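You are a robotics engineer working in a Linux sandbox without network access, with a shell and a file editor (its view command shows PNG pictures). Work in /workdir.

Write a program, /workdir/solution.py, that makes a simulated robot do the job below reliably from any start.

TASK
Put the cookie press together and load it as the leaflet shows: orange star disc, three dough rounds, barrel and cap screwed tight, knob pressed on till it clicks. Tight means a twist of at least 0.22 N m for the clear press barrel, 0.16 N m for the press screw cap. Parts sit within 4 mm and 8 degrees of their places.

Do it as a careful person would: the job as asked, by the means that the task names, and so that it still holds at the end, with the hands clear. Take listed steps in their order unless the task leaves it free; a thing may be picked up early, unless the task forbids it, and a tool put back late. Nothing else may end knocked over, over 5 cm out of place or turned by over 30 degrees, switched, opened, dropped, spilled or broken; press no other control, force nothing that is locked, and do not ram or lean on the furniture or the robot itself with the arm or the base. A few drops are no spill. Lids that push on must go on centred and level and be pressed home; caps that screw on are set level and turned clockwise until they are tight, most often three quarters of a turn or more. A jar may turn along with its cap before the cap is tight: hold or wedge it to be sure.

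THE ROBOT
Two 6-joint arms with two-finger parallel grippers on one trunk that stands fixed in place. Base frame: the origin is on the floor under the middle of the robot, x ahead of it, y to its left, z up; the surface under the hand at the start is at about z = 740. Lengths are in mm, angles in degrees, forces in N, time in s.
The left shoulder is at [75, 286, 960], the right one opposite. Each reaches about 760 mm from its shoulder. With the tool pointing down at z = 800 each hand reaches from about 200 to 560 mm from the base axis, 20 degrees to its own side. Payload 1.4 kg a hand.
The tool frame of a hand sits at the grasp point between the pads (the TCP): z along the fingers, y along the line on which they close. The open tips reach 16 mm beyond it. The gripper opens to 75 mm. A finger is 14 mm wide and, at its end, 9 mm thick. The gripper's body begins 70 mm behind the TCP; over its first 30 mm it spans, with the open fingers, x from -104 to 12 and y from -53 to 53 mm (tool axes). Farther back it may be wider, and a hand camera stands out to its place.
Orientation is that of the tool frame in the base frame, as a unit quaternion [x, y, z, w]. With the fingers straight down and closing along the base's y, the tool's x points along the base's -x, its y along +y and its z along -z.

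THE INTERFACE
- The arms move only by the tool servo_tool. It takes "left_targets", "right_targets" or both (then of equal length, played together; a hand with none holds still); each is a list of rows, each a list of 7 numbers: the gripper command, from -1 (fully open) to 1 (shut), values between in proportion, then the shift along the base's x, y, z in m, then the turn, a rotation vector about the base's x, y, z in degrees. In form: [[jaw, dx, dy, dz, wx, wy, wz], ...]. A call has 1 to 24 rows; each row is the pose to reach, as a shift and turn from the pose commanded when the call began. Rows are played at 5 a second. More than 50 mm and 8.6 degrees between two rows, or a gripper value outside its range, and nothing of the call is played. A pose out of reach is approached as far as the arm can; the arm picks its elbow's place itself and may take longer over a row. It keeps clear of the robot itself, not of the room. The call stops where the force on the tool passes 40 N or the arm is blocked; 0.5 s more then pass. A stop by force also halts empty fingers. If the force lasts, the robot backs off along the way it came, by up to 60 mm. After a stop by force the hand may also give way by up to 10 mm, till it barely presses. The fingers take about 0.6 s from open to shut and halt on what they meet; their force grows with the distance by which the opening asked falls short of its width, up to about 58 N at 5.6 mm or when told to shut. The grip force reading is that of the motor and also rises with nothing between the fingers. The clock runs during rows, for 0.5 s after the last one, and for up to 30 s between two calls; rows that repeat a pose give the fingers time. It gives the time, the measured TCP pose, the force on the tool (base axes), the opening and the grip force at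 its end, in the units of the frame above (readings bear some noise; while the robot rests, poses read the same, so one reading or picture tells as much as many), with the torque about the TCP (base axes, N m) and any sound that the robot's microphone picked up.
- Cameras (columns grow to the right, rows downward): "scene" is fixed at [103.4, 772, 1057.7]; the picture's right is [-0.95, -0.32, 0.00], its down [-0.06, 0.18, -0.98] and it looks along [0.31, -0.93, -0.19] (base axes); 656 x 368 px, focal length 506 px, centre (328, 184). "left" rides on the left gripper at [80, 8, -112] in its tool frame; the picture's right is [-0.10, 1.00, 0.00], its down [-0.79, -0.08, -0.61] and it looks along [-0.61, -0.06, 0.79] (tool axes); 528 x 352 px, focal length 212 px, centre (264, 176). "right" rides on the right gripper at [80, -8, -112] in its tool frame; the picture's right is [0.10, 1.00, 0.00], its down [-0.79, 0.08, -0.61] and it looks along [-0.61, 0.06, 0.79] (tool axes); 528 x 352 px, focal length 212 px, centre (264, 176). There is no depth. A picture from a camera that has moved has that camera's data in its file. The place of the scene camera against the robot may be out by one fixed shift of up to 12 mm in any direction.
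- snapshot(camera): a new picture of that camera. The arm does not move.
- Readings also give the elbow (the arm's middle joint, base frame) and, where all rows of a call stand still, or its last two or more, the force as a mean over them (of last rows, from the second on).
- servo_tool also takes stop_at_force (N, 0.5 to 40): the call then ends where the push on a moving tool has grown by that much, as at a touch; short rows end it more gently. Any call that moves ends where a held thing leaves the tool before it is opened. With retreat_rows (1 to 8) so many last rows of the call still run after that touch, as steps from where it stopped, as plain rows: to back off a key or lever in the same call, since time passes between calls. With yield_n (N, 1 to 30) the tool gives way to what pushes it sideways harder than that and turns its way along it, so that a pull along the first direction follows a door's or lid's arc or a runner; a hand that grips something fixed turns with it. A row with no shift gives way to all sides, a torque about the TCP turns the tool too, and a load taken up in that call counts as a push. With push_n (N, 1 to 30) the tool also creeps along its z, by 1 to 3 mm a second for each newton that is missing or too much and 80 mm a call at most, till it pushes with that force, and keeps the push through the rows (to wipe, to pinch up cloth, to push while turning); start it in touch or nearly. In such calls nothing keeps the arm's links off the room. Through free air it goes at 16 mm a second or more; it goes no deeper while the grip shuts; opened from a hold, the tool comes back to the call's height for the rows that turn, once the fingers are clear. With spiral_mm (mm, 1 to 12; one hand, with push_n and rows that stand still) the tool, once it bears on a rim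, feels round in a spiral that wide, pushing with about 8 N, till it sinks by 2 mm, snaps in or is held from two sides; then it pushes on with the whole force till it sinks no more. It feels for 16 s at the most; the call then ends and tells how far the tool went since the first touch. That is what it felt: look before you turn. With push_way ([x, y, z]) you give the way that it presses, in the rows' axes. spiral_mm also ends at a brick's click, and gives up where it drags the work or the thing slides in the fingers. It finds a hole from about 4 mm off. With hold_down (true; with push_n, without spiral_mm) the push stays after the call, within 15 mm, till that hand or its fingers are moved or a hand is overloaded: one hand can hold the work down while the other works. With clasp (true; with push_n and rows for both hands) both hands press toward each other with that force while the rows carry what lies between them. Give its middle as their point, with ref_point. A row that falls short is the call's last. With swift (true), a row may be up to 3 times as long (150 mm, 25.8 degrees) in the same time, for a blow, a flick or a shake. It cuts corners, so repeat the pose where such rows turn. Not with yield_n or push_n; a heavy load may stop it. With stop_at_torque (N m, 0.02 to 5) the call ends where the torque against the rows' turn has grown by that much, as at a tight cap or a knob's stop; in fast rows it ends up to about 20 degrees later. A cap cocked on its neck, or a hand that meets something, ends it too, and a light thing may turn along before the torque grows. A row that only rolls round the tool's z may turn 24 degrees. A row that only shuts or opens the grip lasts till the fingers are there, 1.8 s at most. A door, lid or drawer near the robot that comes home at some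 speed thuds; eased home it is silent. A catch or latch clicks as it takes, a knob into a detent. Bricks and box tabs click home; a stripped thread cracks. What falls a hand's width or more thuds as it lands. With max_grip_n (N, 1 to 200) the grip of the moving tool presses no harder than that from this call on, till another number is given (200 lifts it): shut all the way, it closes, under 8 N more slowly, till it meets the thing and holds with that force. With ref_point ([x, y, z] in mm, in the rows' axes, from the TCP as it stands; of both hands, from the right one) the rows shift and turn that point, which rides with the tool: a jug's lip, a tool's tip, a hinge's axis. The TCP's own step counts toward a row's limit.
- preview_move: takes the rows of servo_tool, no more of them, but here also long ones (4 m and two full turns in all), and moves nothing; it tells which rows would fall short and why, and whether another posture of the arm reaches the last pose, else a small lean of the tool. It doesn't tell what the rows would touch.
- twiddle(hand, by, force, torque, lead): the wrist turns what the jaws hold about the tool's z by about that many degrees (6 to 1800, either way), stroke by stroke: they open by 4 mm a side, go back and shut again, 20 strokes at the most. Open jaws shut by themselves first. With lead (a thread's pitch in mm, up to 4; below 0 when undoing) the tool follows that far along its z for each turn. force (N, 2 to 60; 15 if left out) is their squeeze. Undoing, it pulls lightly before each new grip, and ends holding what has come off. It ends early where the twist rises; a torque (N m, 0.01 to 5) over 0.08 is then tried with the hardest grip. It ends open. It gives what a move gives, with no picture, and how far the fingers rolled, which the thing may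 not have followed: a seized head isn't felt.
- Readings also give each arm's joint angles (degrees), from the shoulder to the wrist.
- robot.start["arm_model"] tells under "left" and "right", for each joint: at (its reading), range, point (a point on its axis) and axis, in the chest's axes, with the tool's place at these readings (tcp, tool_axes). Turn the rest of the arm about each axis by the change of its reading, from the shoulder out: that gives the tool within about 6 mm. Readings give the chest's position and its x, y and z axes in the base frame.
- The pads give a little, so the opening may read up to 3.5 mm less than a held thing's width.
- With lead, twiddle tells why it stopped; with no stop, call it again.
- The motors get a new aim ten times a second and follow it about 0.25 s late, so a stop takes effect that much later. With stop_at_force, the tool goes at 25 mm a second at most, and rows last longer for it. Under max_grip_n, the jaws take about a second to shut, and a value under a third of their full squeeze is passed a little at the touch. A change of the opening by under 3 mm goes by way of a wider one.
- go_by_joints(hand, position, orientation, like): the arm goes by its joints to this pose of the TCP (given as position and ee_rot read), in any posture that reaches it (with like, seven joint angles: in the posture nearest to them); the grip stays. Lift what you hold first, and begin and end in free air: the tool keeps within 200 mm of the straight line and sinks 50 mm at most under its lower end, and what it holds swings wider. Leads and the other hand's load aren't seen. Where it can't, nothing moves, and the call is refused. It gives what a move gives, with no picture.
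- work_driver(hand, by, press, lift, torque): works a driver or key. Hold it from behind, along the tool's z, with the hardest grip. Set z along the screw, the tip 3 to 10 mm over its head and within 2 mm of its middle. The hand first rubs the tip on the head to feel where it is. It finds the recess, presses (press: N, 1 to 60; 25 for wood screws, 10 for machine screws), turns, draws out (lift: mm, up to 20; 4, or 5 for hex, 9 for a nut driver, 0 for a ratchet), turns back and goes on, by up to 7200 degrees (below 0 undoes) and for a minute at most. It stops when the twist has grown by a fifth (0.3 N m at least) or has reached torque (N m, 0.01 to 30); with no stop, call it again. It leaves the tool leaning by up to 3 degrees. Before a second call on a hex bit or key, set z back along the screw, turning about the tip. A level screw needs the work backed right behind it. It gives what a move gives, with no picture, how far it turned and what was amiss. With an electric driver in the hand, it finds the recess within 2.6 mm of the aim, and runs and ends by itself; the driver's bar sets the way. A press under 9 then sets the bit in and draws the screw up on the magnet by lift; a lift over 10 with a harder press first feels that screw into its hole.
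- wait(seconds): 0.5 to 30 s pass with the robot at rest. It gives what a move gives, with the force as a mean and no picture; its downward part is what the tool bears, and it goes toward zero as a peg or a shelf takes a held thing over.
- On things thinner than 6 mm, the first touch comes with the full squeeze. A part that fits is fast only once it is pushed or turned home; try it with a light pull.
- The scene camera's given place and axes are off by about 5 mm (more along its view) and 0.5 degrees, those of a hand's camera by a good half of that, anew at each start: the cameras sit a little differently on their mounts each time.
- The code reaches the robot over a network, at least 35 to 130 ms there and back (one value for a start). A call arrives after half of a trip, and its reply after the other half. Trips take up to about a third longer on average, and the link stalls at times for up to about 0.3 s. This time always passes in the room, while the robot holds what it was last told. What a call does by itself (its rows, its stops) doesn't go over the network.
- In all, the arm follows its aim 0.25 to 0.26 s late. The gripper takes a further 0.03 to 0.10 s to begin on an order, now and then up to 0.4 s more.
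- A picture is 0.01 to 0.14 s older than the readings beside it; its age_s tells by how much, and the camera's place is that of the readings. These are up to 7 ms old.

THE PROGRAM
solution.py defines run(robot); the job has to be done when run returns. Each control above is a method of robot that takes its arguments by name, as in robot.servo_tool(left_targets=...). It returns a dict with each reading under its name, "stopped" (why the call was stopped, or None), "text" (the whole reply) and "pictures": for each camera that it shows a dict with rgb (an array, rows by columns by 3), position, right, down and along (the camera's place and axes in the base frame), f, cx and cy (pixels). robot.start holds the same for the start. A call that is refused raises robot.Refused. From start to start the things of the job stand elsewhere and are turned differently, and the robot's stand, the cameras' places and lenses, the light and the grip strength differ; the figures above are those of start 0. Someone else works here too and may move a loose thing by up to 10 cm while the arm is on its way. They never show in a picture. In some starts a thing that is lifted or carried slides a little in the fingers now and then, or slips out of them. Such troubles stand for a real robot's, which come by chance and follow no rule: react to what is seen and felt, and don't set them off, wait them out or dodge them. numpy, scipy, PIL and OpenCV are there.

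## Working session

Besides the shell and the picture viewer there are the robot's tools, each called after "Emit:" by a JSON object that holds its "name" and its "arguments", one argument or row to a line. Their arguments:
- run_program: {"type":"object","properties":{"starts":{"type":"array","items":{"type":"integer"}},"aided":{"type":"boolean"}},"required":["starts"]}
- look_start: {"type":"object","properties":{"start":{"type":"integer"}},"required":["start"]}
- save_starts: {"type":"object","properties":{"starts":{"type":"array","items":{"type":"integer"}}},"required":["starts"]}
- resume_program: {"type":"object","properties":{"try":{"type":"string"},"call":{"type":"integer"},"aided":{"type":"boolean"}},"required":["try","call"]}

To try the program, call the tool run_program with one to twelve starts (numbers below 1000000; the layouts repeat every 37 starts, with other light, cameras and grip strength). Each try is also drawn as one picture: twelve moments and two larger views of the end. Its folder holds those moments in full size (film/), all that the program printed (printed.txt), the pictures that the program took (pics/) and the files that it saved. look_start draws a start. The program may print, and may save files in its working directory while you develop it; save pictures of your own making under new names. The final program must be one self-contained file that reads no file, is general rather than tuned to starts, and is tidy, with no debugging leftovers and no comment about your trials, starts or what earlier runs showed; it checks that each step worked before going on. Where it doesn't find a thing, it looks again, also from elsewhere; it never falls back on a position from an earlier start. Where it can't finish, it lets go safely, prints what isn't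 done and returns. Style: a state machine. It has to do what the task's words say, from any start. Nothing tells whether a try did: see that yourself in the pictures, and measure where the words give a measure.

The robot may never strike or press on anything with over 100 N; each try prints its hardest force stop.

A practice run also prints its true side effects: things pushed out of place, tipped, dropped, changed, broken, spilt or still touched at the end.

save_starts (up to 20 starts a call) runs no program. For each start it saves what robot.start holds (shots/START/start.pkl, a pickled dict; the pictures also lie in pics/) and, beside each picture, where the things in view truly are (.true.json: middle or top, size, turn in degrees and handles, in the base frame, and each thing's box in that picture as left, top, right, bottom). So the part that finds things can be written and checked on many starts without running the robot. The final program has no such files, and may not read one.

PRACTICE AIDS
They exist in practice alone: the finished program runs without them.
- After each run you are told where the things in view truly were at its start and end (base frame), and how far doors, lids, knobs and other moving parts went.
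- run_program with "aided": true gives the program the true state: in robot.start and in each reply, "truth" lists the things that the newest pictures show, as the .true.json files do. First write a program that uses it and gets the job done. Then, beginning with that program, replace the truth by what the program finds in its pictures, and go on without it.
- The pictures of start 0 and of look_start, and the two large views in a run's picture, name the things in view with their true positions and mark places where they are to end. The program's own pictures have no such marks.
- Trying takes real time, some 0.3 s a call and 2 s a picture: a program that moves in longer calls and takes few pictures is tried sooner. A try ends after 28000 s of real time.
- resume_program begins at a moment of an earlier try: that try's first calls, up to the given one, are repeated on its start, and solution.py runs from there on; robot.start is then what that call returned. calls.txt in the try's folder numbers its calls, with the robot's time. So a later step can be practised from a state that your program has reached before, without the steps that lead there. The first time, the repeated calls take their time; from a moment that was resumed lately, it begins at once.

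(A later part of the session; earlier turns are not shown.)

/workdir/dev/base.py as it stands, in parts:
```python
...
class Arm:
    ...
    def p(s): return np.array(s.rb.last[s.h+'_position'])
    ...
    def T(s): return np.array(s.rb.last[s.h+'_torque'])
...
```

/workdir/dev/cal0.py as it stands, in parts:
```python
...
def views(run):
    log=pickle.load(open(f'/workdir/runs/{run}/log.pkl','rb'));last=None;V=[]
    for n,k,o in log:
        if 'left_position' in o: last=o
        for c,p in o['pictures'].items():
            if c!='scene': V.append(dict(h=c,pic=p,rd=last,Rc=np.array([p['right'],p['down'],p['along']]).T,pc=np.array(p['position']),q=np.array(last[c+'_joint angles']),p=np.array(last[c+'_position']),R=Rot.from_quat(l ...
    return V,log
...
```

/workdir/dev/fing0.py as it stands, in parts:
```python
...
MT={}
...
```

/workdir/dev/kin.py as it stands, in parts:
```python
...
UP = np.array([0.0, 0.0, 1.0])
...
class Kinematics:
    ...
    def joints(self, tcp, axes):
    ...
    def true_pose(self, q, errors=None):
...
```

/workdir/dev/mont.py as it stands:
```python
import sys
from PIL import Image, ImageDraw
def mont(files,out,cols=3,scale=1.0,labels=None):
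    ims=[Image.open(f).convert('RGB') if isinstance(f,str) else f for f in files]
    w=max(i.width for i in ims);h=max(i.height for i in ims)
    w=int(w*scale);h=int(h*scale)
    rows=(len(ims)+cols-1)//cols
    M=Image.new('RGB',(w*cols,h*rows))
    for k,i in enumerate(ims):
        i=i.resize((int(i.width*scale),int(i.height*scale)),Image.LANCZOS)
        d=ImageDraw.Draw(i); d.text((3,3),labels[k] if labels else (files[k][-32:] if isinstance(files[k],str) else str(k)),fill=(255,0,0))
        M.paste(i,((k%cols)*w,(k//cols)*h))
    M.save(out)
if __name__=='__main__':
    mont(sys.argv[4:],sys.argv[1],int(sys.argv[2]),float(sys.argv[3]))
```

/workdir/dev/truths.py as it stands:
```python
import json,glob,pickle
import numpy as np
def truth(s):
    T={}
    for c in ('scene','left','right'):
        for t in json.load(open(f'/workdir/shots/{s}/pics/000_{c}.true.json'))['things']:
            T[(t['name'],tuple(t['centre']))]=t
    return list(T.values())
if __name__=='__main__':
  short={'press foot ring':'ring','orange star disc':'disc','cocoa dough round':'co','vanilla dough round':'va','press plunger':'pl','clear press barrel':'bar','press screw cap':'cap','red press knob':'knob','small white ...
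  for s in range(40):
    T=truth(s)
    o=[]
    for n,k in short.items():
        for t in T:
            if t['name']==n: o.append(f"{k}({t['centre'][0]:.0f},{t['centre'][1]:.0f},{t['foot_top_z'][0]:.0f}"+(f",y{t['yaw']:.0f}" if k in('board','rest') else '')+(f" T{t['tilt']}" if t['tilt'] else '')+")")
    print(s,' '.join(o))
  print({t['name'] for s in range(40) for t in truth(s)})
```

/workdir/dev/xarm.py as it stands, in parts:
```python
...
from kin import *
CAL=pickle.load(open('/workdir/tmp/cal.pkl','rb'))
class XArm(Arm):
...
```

View /workdir/tmp/m.png

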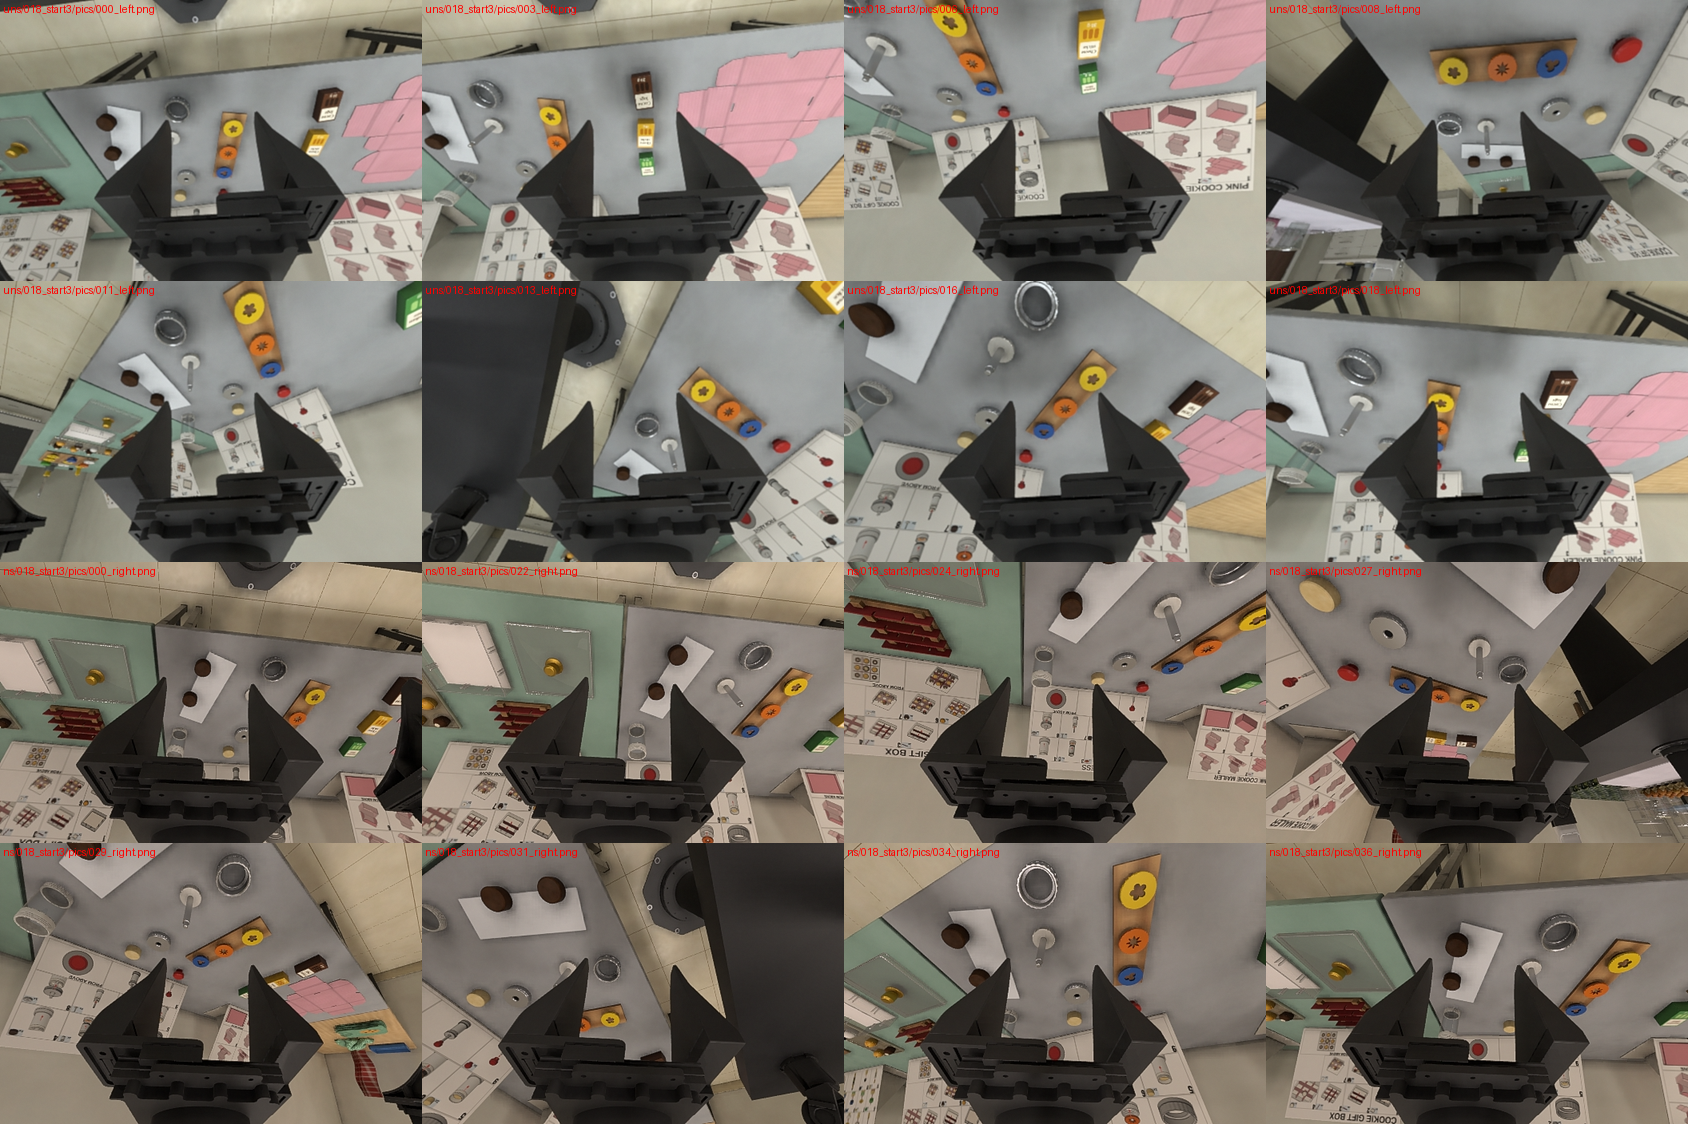

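```bash
cd /workdir; sed -n 1,30p dev/cal0.py | cut -c1-200; tail -8 dev/ba0.py | cut -c1-220; python3 - <<'EOF'
from PIL import Image
import sys; sys.path.insert(0,'dev')
from mont import mont
C=[('006_start0/pics/005_left',(0,20,140,160)),('006_start0/pics/021_left',(196,0,336,140)),('006_start0/pics/015_left',(190,0,330,140)),('006_start0/pics/015_left',(50,20,190,160)),
('006_start0/pics/060_right',(185,0,335,150)),('006_start0/pics/062_right',(185,0,345,160)),('006_start0/pics/067_right',(300,60,460,220)),('013_start0/pics/260_right',(30,20,170,160)),
('013_start0/pics/260_right',(220,85,310,175)),('014_start0/pics/334_right',(205,95,320,210)),('014_start0/pics/314_right',(180,0,350,170)),('014_start0/pics/289_right',(200,35,330,165))]
mont([Image.open(f'runs/{f}.png').convert('RGB').crop(b).resize((420,420),Image.BICUBIC) for f,b in C],'tmp/m.png',4,1.0)
EOF
```

```text
import sys; sys.path.insert(0,'/workdir/dev')
from base import *
import cv2
from scipy.optimize import least_squares
from truths import truth
np.set_printoptions(precision=2)
def views(run):
    log=pickle.load(open(f'/workdir/runs/{run}/log.pkl','rb'));last=None;V=[]
    for n,k,o in log:
        if 'left_position' in o: last=o
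        for c,p in o['pictures'].items():
            if c!='scene': V.append(dict(h=c,pic=p,rd=last,Rc=np.array([p['right'],p['down'],p['along']]).T,pc=np.array(p['position']),q=np.array(last[c+'_joint angles']),p=np.array(last[c+'_position'
    return V,log
def proj(P,pc,Rc,f=211.8):
    X=(P-pc)@Rc
    return np.stack([264+f*X[...,0]/X[...,2],176+f*X[...,1]/X[...,2]],-1)
th=np.linspace(0,2*np.pi,48,endpoint=False)
def circ(c,r,z): return np.stack([c[0]+r*np.cos(th),c[1]+r*np.sin(th),z+0*th],-1)
def model(t):
    c=t['centre'];z0,z1=t['foot_top_z'];r=t['size'][0]/2
    if 'disc' in t['name']: return np.vstack([circ(c,r,z1),circ(c,r,z1-4)])
    if 'knob' in t['name']: return np.vstack([circ(c,r,z1-6),circ(c,r,z1-10),circ(c,13,z1),circ(c,10,z0)])
    return np.vstack([circ(c,r,z1),circ(c,r,z0)])
def cen(uv):
    h=cv2.convexHull(uv.astype(np.float32),returnPoints=False)[:,0];P=uv[h];Q=np.roll(P,-1,0)
    cr=P[:,0]*Q[:,1]-P[:,1]*Q[:,0];A=cr.sum()/2
    return ((P+Q)*cr[:,None]).sum(0)/6/A,abs(A)
def masks(rgb):
    x=cv2.GaussianBlur(rgb,(0,0),0.6)
    hsv=cv2.cvtColor(x,cv2.COLOR_RGB2HSV).astype(int);H,S,V=hsv[...,0],hsv[...,1],hsv[...,2]
if __name__=='__main__':
  for run,s in (('005_start0',0),('005_start5',5)):
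    V,T,log=load(run,s);X=ba(V,T)
    pickle.dump((V,X),open(f'/workdir/tmp/ba_{run}.pkl','wb'))
    for v in sorted(V,key=lambda v:v['h']):
        D=v['Rt']@v['Rc'].T;dp=v['pt']+D@(v['p']-v['pc'])-v['p']
        az=np.degrees(np.arctan2(v['p'][1]-(300 if v['h']=='left' else -300),v['p'][0]-60));Z=rv([0,0,-az])
        if s==0: print(v['h'][0],v['n'],'dp',Z@dp,'dr',Z@vr(D),'sd %.1f %.2f'%(v['sd'][:3].max(),v['sd'][3:].max()),v['q'][[0,1,3,4,5,6]].round())
```

View /workdir/tmp/m.png

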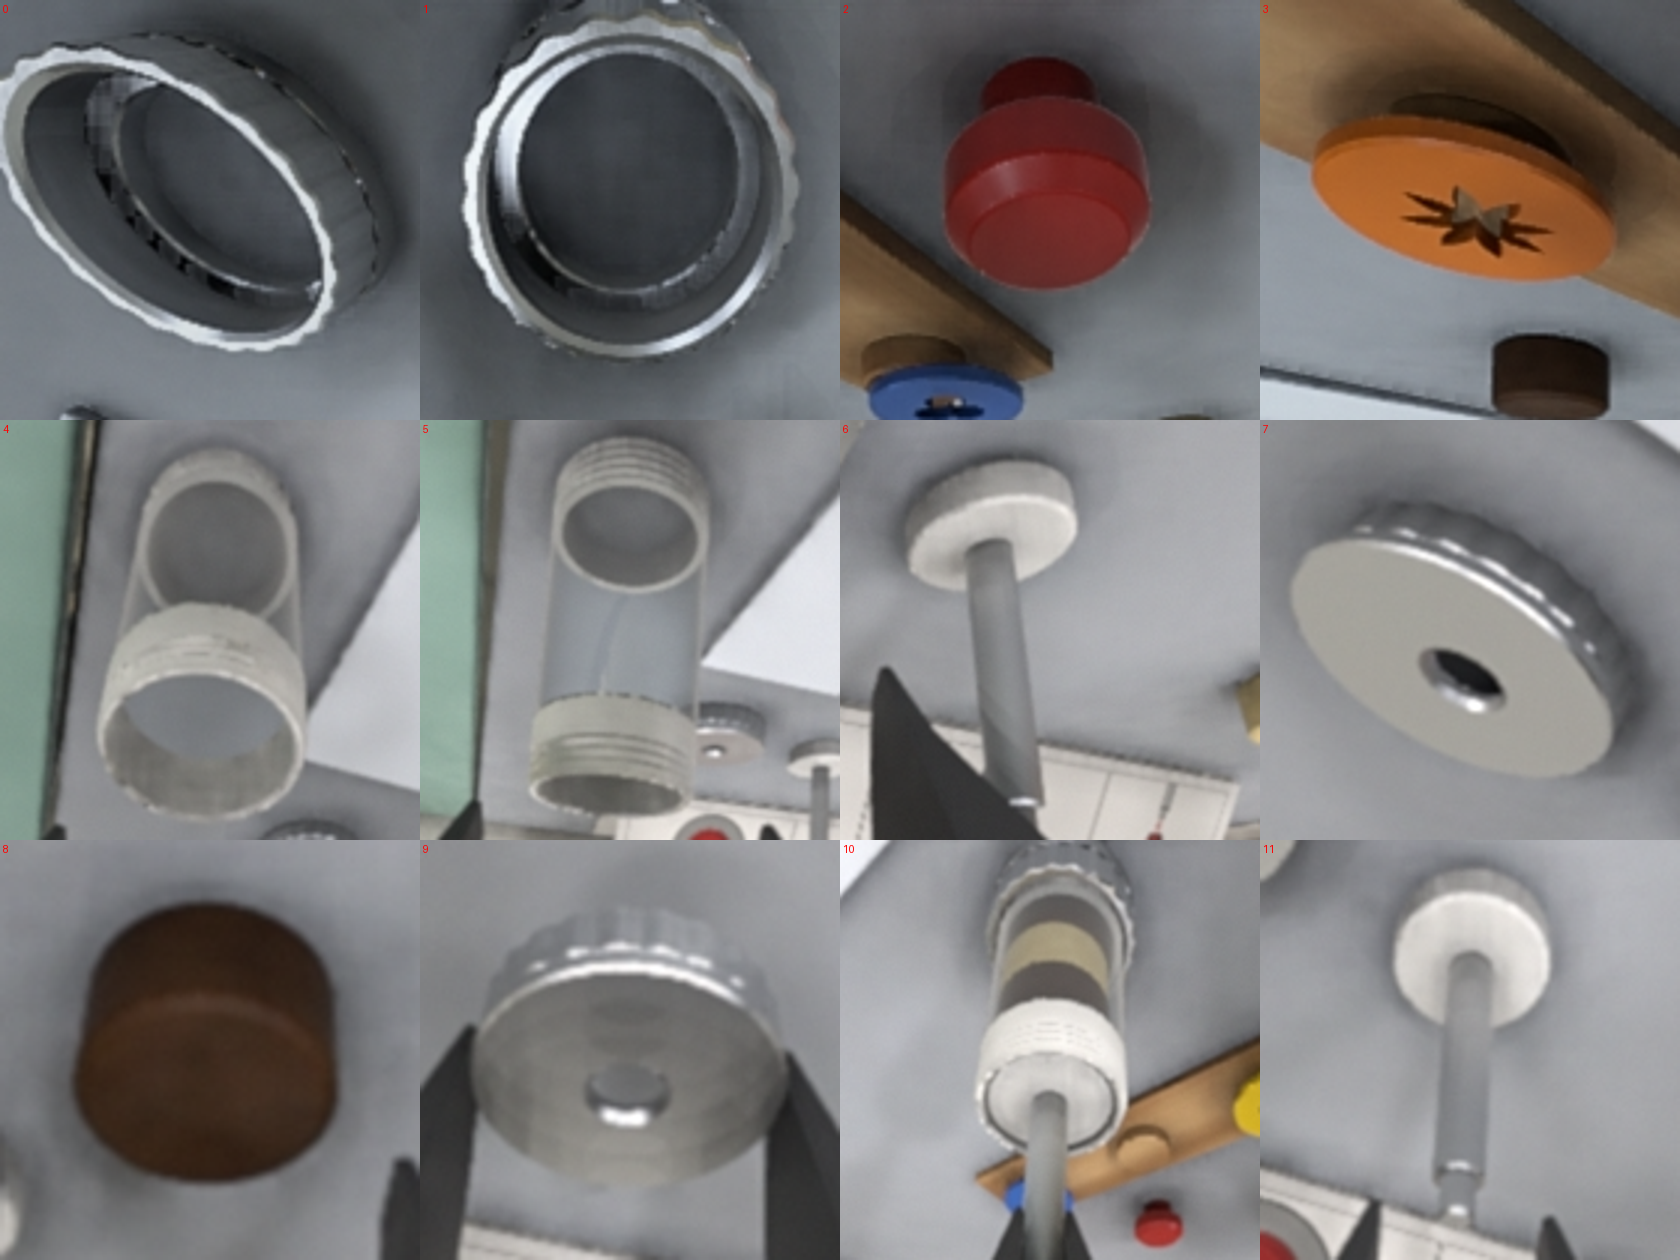

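```bash
mkdir -p /workdir/src; cd /workdir; cat > dev/prof.py <<'EOF'
import sys; sys.path.insert(0,'/workdir/dev')
from base import *
from kin import *
import cv2
from truths import truth
from cal0 import views
from fing0 import MT
CAL=pickle.load(open('/workdir/tmp/cal.pkl','rb'))
def load(run,s):
    V,log=views(run);out=[]
    for v in V:
        h=v['h'];K=Kinematics(1 if h=='left' else -1);e,mp,mR=CAL[s,h]
        R=v['Rc']@MT[h][1].T;p=v['pc']-R@MT[h][0];p,R=K.true_pose(K.joints(p,R),e)
        out.append(dict(rgb=v['pic']['rgb'],eye=p+R@mp,ax=R@mR,s=s,h=h,rd=v['rd']))
    return out
def field(rgb,blur=.5,k=3):
    x=cv2.resize(rgb.astype(np.float32),None,fx=k,fy=k,interpolation=cv2.INTER_CUBIC);x=cv2.GaussianBlur(x,(0,0),blur*k)
    gx=cv2.Sobel(x,-1,1,0)*k/8;gy=cv2.Sobel(x,-1,0,1)*k/8
    m=np.sqrt((gx*gx+gy*gy).mean(2))+1e-3;d=m*(cv2.dilate(m,np.ones((3*k,3*k)))+4)
    return np.dstack([(gx*gx-gy*gy).mean(2)/d,2*(gx*gy).mean(2)/d])
def proj(v,P):
    X=(P-v['eye'])@v['ax'];return np.array([264,176.])+211.8*X[...,:2]/X[...,2:]
def circ_score(v,F,c,r,z,sector):
    # r,z arrays
    d=v['eye'][:2]-c;a0=np.arctan2(d[1],d[0]);th=a0+sector
    u=np.stack([np.cos(th),np.sin(th),0*th],-1);t=np.stack([-np.sin(th),np.cos(th),0*th],-1)
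    P=np.r_[c,0]+r[:,None,None]*u+z[:,None,None]*UP
    uv=proj(v,P);T=proj(v,P+.1*t)-uv;a=np.arctan2(T[...,1],T[...,0])*2
    f=cv2.remap(F,(uv*3-.5).astype(np.float32),None,cv2.INTER_LINEAR)
    return -(f[...,0]*np.cos(a)+f[...,1]*np.sin(a)).mean(1)
FULL=np.linspace(-np.pi,np.pi,48,endpoint=False);NEAR=np.linspace(-1.3,1.3,24);FAR=NEAR+np.pi
M={'foot ring':[(28.5,24,FULL),(26.3,24,FULL),(19.5,8,FAR)],'barrel':[(24,95,FAR),(21.5,95,FULL),(24,75,NEAR),(21.5,13,FULL),(24,0,NEAR)],'screw cap':[(28,17,FULL),(7.5,17,FULL)],
'plunger':[(20.5,9,FAR),(20.5,0,NEAR)],'knob':[(18,12,NEAR),(18,23,FAR),(14,28,FULL)],'orange':[(24,5,FAR),(24,0,NEAR)],'vanilla':[(20,24,FAR),(20,0,NEAR)]}
if __name__=='__main__':
    V=load('005_start0',0)+load('005_start5',5)+load('006_start0',0)
    rr,zz=np.meshgrid(np.arange(2,33,.25),np.arange(-4,100,.5));S={n:np.zeros((2,)+rr.shape) for n in M};cnt={n:0 for n in M};C={}
    for v in V:
        F=None
        for n,m in M.items():
            t=[t for t in truth(v['s']) if n in t['name']][0];c=np.array(t['centre'][:2]);z0=t['foot_top_z'][0]
            uv=proj(v,np.array([[*c,z0],[*c,t['foot_top_z'][1]]]));X=(np.array(t['centre'])-v['eye'])@v['ax'];dist=X[2]
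            if dist<50 or dist>290 or uv[:,1].max()>135 or uv.min()<15 or uv[:,0].max()>510: continue
            if F is None: F=field(v['rgb'])
            sc=lambda c:sum(circ_score(v,F,c,np.array([r],float),np.array([z0+z]),s)[0]*len(s) for r,z,s in m)
            for step in (.8,.4,.2,.1):
                c=max([c+step*np.array([i,j]) for i in(-1,0,1) for j in(-1,0,1)],key=sc)
            C.setdefault((n,v['s']),[]).append(c-t['centre'][:2]);cnt[n]+=1
            for k,s in enumerate((NEAR,FAR)): S[n][k]+=circ_score(v,F,c,rr.ravel(),z0+zz.ravel(),s).reshape(rr.shape)
    for k,c in C.items(): print(k,len(c),np.mean(c,0).round(2),np.std(c,0).round(2))
    from scipy.ndimage import maximum_filter
    ims=[]
    for n in M:
        for k in range(2):
            s=S[n][k]/cnt[n];pk=np.argwhere((s==maximum_filter(s,(5,5)))&(s>.27))
            print(n,'near' if k==0 else 'far',[(float(rr[i,j]),float(zz[i,j]),round(float(s[i,j]),2)) for i,j in sorted(pk,key=lambda p:-s[p[0],p[1]])[:9]])
            im=cv2.applyColorMap(np.clip(s[::-1]*330,0,255).astype(np.uint8),cv2.COLORMAP_TURBO);im=cv2.resize(im,None,fx=1,fy=2);cv2.putText(im,n[-6:]+'NF'[k],(2,14),0,.45,(255,255,255));ims.append(im)
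    cv2.imwrite('/workdir/tmp/m.png',np.hstack(ims))
EOF
time python3 dev/prof.py
```

```text
('foot ring', 0) 26 [0.42 0.14] [0.78 0.64]
('screw cap', 0) 12 [-0.56 -0.05] [0.6  0.94]
('orange', 0) 35 [0.04 0.08] [0.96 0.86]
('knob', 0) 29 [0.25 0.42] [0.8  0.67]
('plunger', 0) 5 [0.8  0.82] [0.46 0.71]
('barrel', 0) 4 [ 0.97 -0.75] [0.11 0.7 ]
('vanilla', 0) 5 [-0.62 -1.02] [0.77 0.6 ]
('barrel', 5) 25 [0.12 0.39] [0.74 0.64]
('screw cap', 5) 6 [-0.45  0.98] [0.63 0.37]
('foot ring', 5) 13 [-0.13  0.62] [0.71 0.54]
('orange', 5) 28 [-0.39  0.37] [0.7  0.73]
('vanilla', 5) 6 [-0.77  0.68] [0.56 0.81]
('plunger', 5) 3 [-0.67  0.93] [0.49 0.66]
('knob', 5) 3 [-0.5 -0.2] [0.22 0.79]
foot ring near [(26.25, 24.5, 0.62), (28.25, 23.0, 0.55), (24.75, 22.0, 0.52), (29.0, 0.0, 0.42), (21.75, 15.0, 0.4), (21.0, 11.0, 0.4), (21.5, 13.0, 0.4), (32.25, -4.0, 0.35), (20.0, 1.0, 0.31)]
foot ring far [(24.75, 22.0, 0.63), (28.5, 23.0, 0.5), (26.0, 24.5, 0.48), (24.0, 27.5, 0.45), (29.75, 18.5, 0.43), (19.75, 7.5, 0.43), (20.75, 9.5, 0.42), (24.5, 11.0, 0.41), (21.0, 33.5, 0.36)]
barrel near [(21.0, 13.0, 0.65), (21.5, 95.0, 0.55), (23.75, 75.0, 0.5), (24.0, 2.0, 0.47), (23.25, 95.5, 0.43), (23.25, 98.0, 0.41), (24.0, 13.5, 0.4), (27.5, 0.5, 0.38), (23.75, 85.0, 0.34)]
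barrel far [(21.75, 93.5, 0.59), (23.75, 94.5, 0.54), (21.25, 13.0, 0.52), (21.25, 74.0, 0.47), (24.75, 11.0, 0.47), (20.75, 98.0, 0.41), (24.75, 90.5, 0.41), (24.75, 89.0, 0.41), (26.5, -3.0, 0.3)]
screw cap near [(6.5, 15.5, 0.77), (28.5, 15.0, 0.57), (29.0, 0.5, 0.5), (32.75, -2.0, 0.33), (27.75, 9.0, 0.31)]
screw cap far [(6.0, 14.0, 0.57), (28.5, 16.0, 0.46), (8.25, 17.0, 0.4)]
plunger near [(5.5, 10.0, 0.77), (20.5, 9.5, 0.74), (2.0, 86.0, 0.6), (2.5, 77.5, 0.44), (23.0, -2.5, 0.38), (20.5, 0.0, 0.33), (4.25, 75.5, 0.32), (2.0, 74.5, 0.31)]
plunger far [(20.25, 9.5, 0.54), (2.0, 89.5, 0.42), (4.0, 88.0, 0.41), (2.0, 86.5, 0.37), (5.75, 78.0, 0.3)]
knob near [(17.25, 14.0, 0.55), (18.0, 24.5, 0.54), (13.75, 27.5, 0.41), (11.0, 0.5, 0.41), (13.75, 4.5, 0.39), (16.0, -2.0, 0.39), (13.25, 18.0, 0.31), (21.0, 2.0, 0.3)]
knob far [(17.5, 23.5, 0.73), (13.5, 28.5, 0.51)]
orange near [(23.75, 4.0, 0.54), (23.5, 0.0, 0.47), (27.25, -4.0, 0.3)]
orange far [(23.5, 4.5, 0.64)]
vanilla near [(18.0, 22.0, 0.57), (18.25, 1.0, 0.4), (20.0, 0.0, 0.39), (19.0, -4.0, 0.36), (15.5, -1.5, 0.34), (21.25, -3.0, 0.34), (23.0, -2.5, 0.34), (13.75, 6.5, 0.29), (12.75, 4.0, 0.29)]
vanilla far [(20.0, 23.5, 0.56)]
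real	1m57.993s
user	1m51.968s
sys	0m7.433s
```

View /workdir/tmp/m.png

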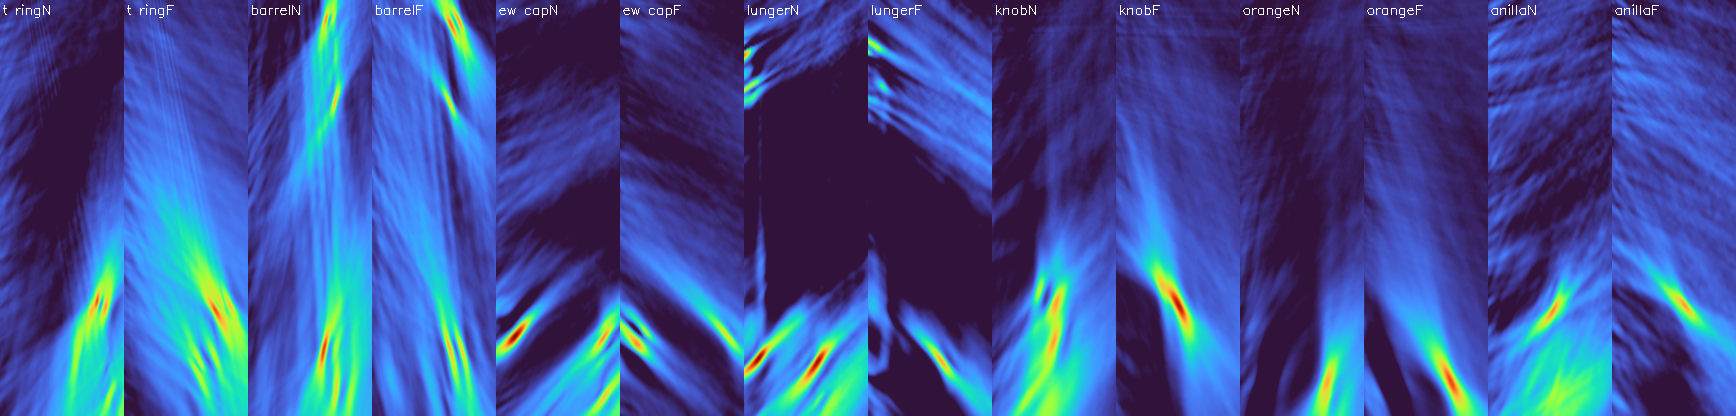

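```bash
cd /workdir; cat > dev/col0.py <<'EOF'
import sys; sys.path.insert(0,'/workdir/dev')
from prof import *
np.set_printoptions(precision=2)
def table(v):
    g=np.stack(np.meshgrid(np.arange(400,600,8.),np.arange(-200,200,8.),[740.]),-1).reshape(-1,3)
    uv=proj(v,g);ok=(((g-v['eye'])@v['ax'])[:,2]>0)&(uv[:,0]>0)&(uv[:,0]<527)&(uv[:,1]>0)&(uv[:,1]<145)
    return np.median(v['rgb'][uv[ok,1].astype(int),uv[ok,0].astype(int)],0) if ok.sum()>60 else None
for s in (1,2,3,4,7,9,13,21):
    V,log=views(f'018_start{s}')
    for h in ('left','right'):
        T=[table(dict(rgb=v['pic']['rgb'],eye=v['pc'],ax=v['Rc'])) for v in V if v['h']==h];T=np.array([t for t in T if t is not None])
        print(s,h,np.median(T,0),T[:,1],np.log(T[:,0]/T[:,2]).std().round(3))
S={}
for v in load('005_start0',0)+load('005_start5',5)+load('006_start0',0):
    t0=table(v)
    if t0 is None: continue
    for t in truth(v['s']):
        r={'cocoa':14,'vanilla':14,'orange':20,'blue cl':20,'yellow fl':20,'knob':11,'screw cap':18,'plunger':14,'board':25,'wooden':None,'foot ring':12}
        for n in r:
            if n in t['name']:
                th=np.arange(12)*np.pi/6;z={'plunger':750,'wooden':750,'foot ring':750}.get(n,t['foot_top_z'][1]);c=np.array(t['centre'][:2])
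                P=np.stack([c[0]+(r[n] or 3)*np.cos(th)+(0 if r[n] else 40),c[1]+(r[n] or 3)*np.sin(th),z+0*th],-1);uv=proj(v,P)
                if uv.min()<0 or uv[:,0].max()>527 or uv[:,1].max()>140 or (P[0]-v['eye'])@v['ax'][:,2]<0: continue
                x=np.log((np.median(v['rgb'][uv[:,1].astype(int),uv[:,0].astype(int)],0)+8)/(t0+8))
                S.setdefault(n,[]).append([x[0]-x[1],x[1]-x[2],x.max()])
for n,x in S.items(): print(n,len(x),*np.percentile(x,[5,50,95],axis=0).T)
EOF
python3 dev/col0.py
```

```text
1 left [161.  168.5 178.5] [145.  167.  170.  136.  176.  174.  156.  173.5] 0.006
1 right [161.5 168.5 178. ] [179. 183. 169. 167. 165. 175. 166. 168.] 0.005
2 left [131.5 133.5 132. ] [114.  134.  143.  133.  134.  125.5 120.  139. ] 0.084
2 right [152. 150. 150.] [152. 165. 150. 154. 144. 140. 149.] 0.021
3 left [149. 150. 148.] [150. 147. 128. 153. 156. 126. 156.] 0.018
3 right [131.  122.  114.5] [112.  132.  129.  123.  120.  125.  116.5 121. ] 0.032
4 left [113. 110. 104.] [115. 117. 110. 108. 110.  96. 109.] 0.006
4 right [122.5 119.5 113. ] [121. 120. 118. 124. 117. 118. 119. 124.] 0.004
7 left [160. 161. 158.] [180. 175. 147. 161. 152. 157. 167.] 0.005
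7 right [150. 150. 151.] [155. 140. 157. 157. 146. 148. 150.] 0.002
9 left [147. 145. 137.] [147.5 142.  132.5 148.  145.  134.  149. ] 0.013
9 right [154. 151. 144.] [158.  176.5 149.  153.  149.  140.  130.  159. ] 0.015
13 left [117.  114.5 108. ] [114.5 114.  100.  115.  110.5 115.5 122. ] 0.03
13 right [163. 166. 152.] [166. 158. 161. 173. 171. 154. 187.] 0.022
21 left [190. 187. 183.] [187. 207. 179. 195. 209. 179. 182.] 0.005
21 right [157.  168.5 158. ] [156.  174.  161.  179.  168.5 146.  173. ] 0.013
foot ring 41 [-0.04 -0.01  0.  ] [-0.03 -0.01  0.02] [-0.87 -0.66 -0.41]
orange 62 [0.48 0.56 0.6 ] [0.57 0.7  0.87] [0.22 0.33 0.47]
cocoa 59 [0.23 0.31 0.34] [0.22 0.28 0.34] [-0.79 -0.67 -0.52]
board 31 [-0.02 -0.    0.  ] [-0.01 -0.    0.05] [0.34 0.39 0.59]
wooden 65 [0.18 0.23 0.26] [0.3  0.33 0.37] [-0.01  0.14  0.29]
screw cap 20 [-0.    0.02  0.03] [0.03 0.05 0.07] [-0.03  0.04  0.08]
yellow fl 34 [0.04 0.15 0.17] [0.67 1.05 1.29] [0.13 0.32 0.42]
knob 30 [0.77 1.03 1.15] [0.06 0.11 0.16] [-0.02  0.18  0.29]
plunger 26 [-0.    0.02  0.03] [0.03 0.04 0.05] [0.22 0.26 0.3 ]
blue cl 33 [-0.44 -0.4  -0.36] [-0.49 -0.47 -0.44] [-0.08  0.01  0.07]
vanilla 18 [0.07 0.11 0.12] [0.23 0.28 0.32] [0.26 0.32 0.42]
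```

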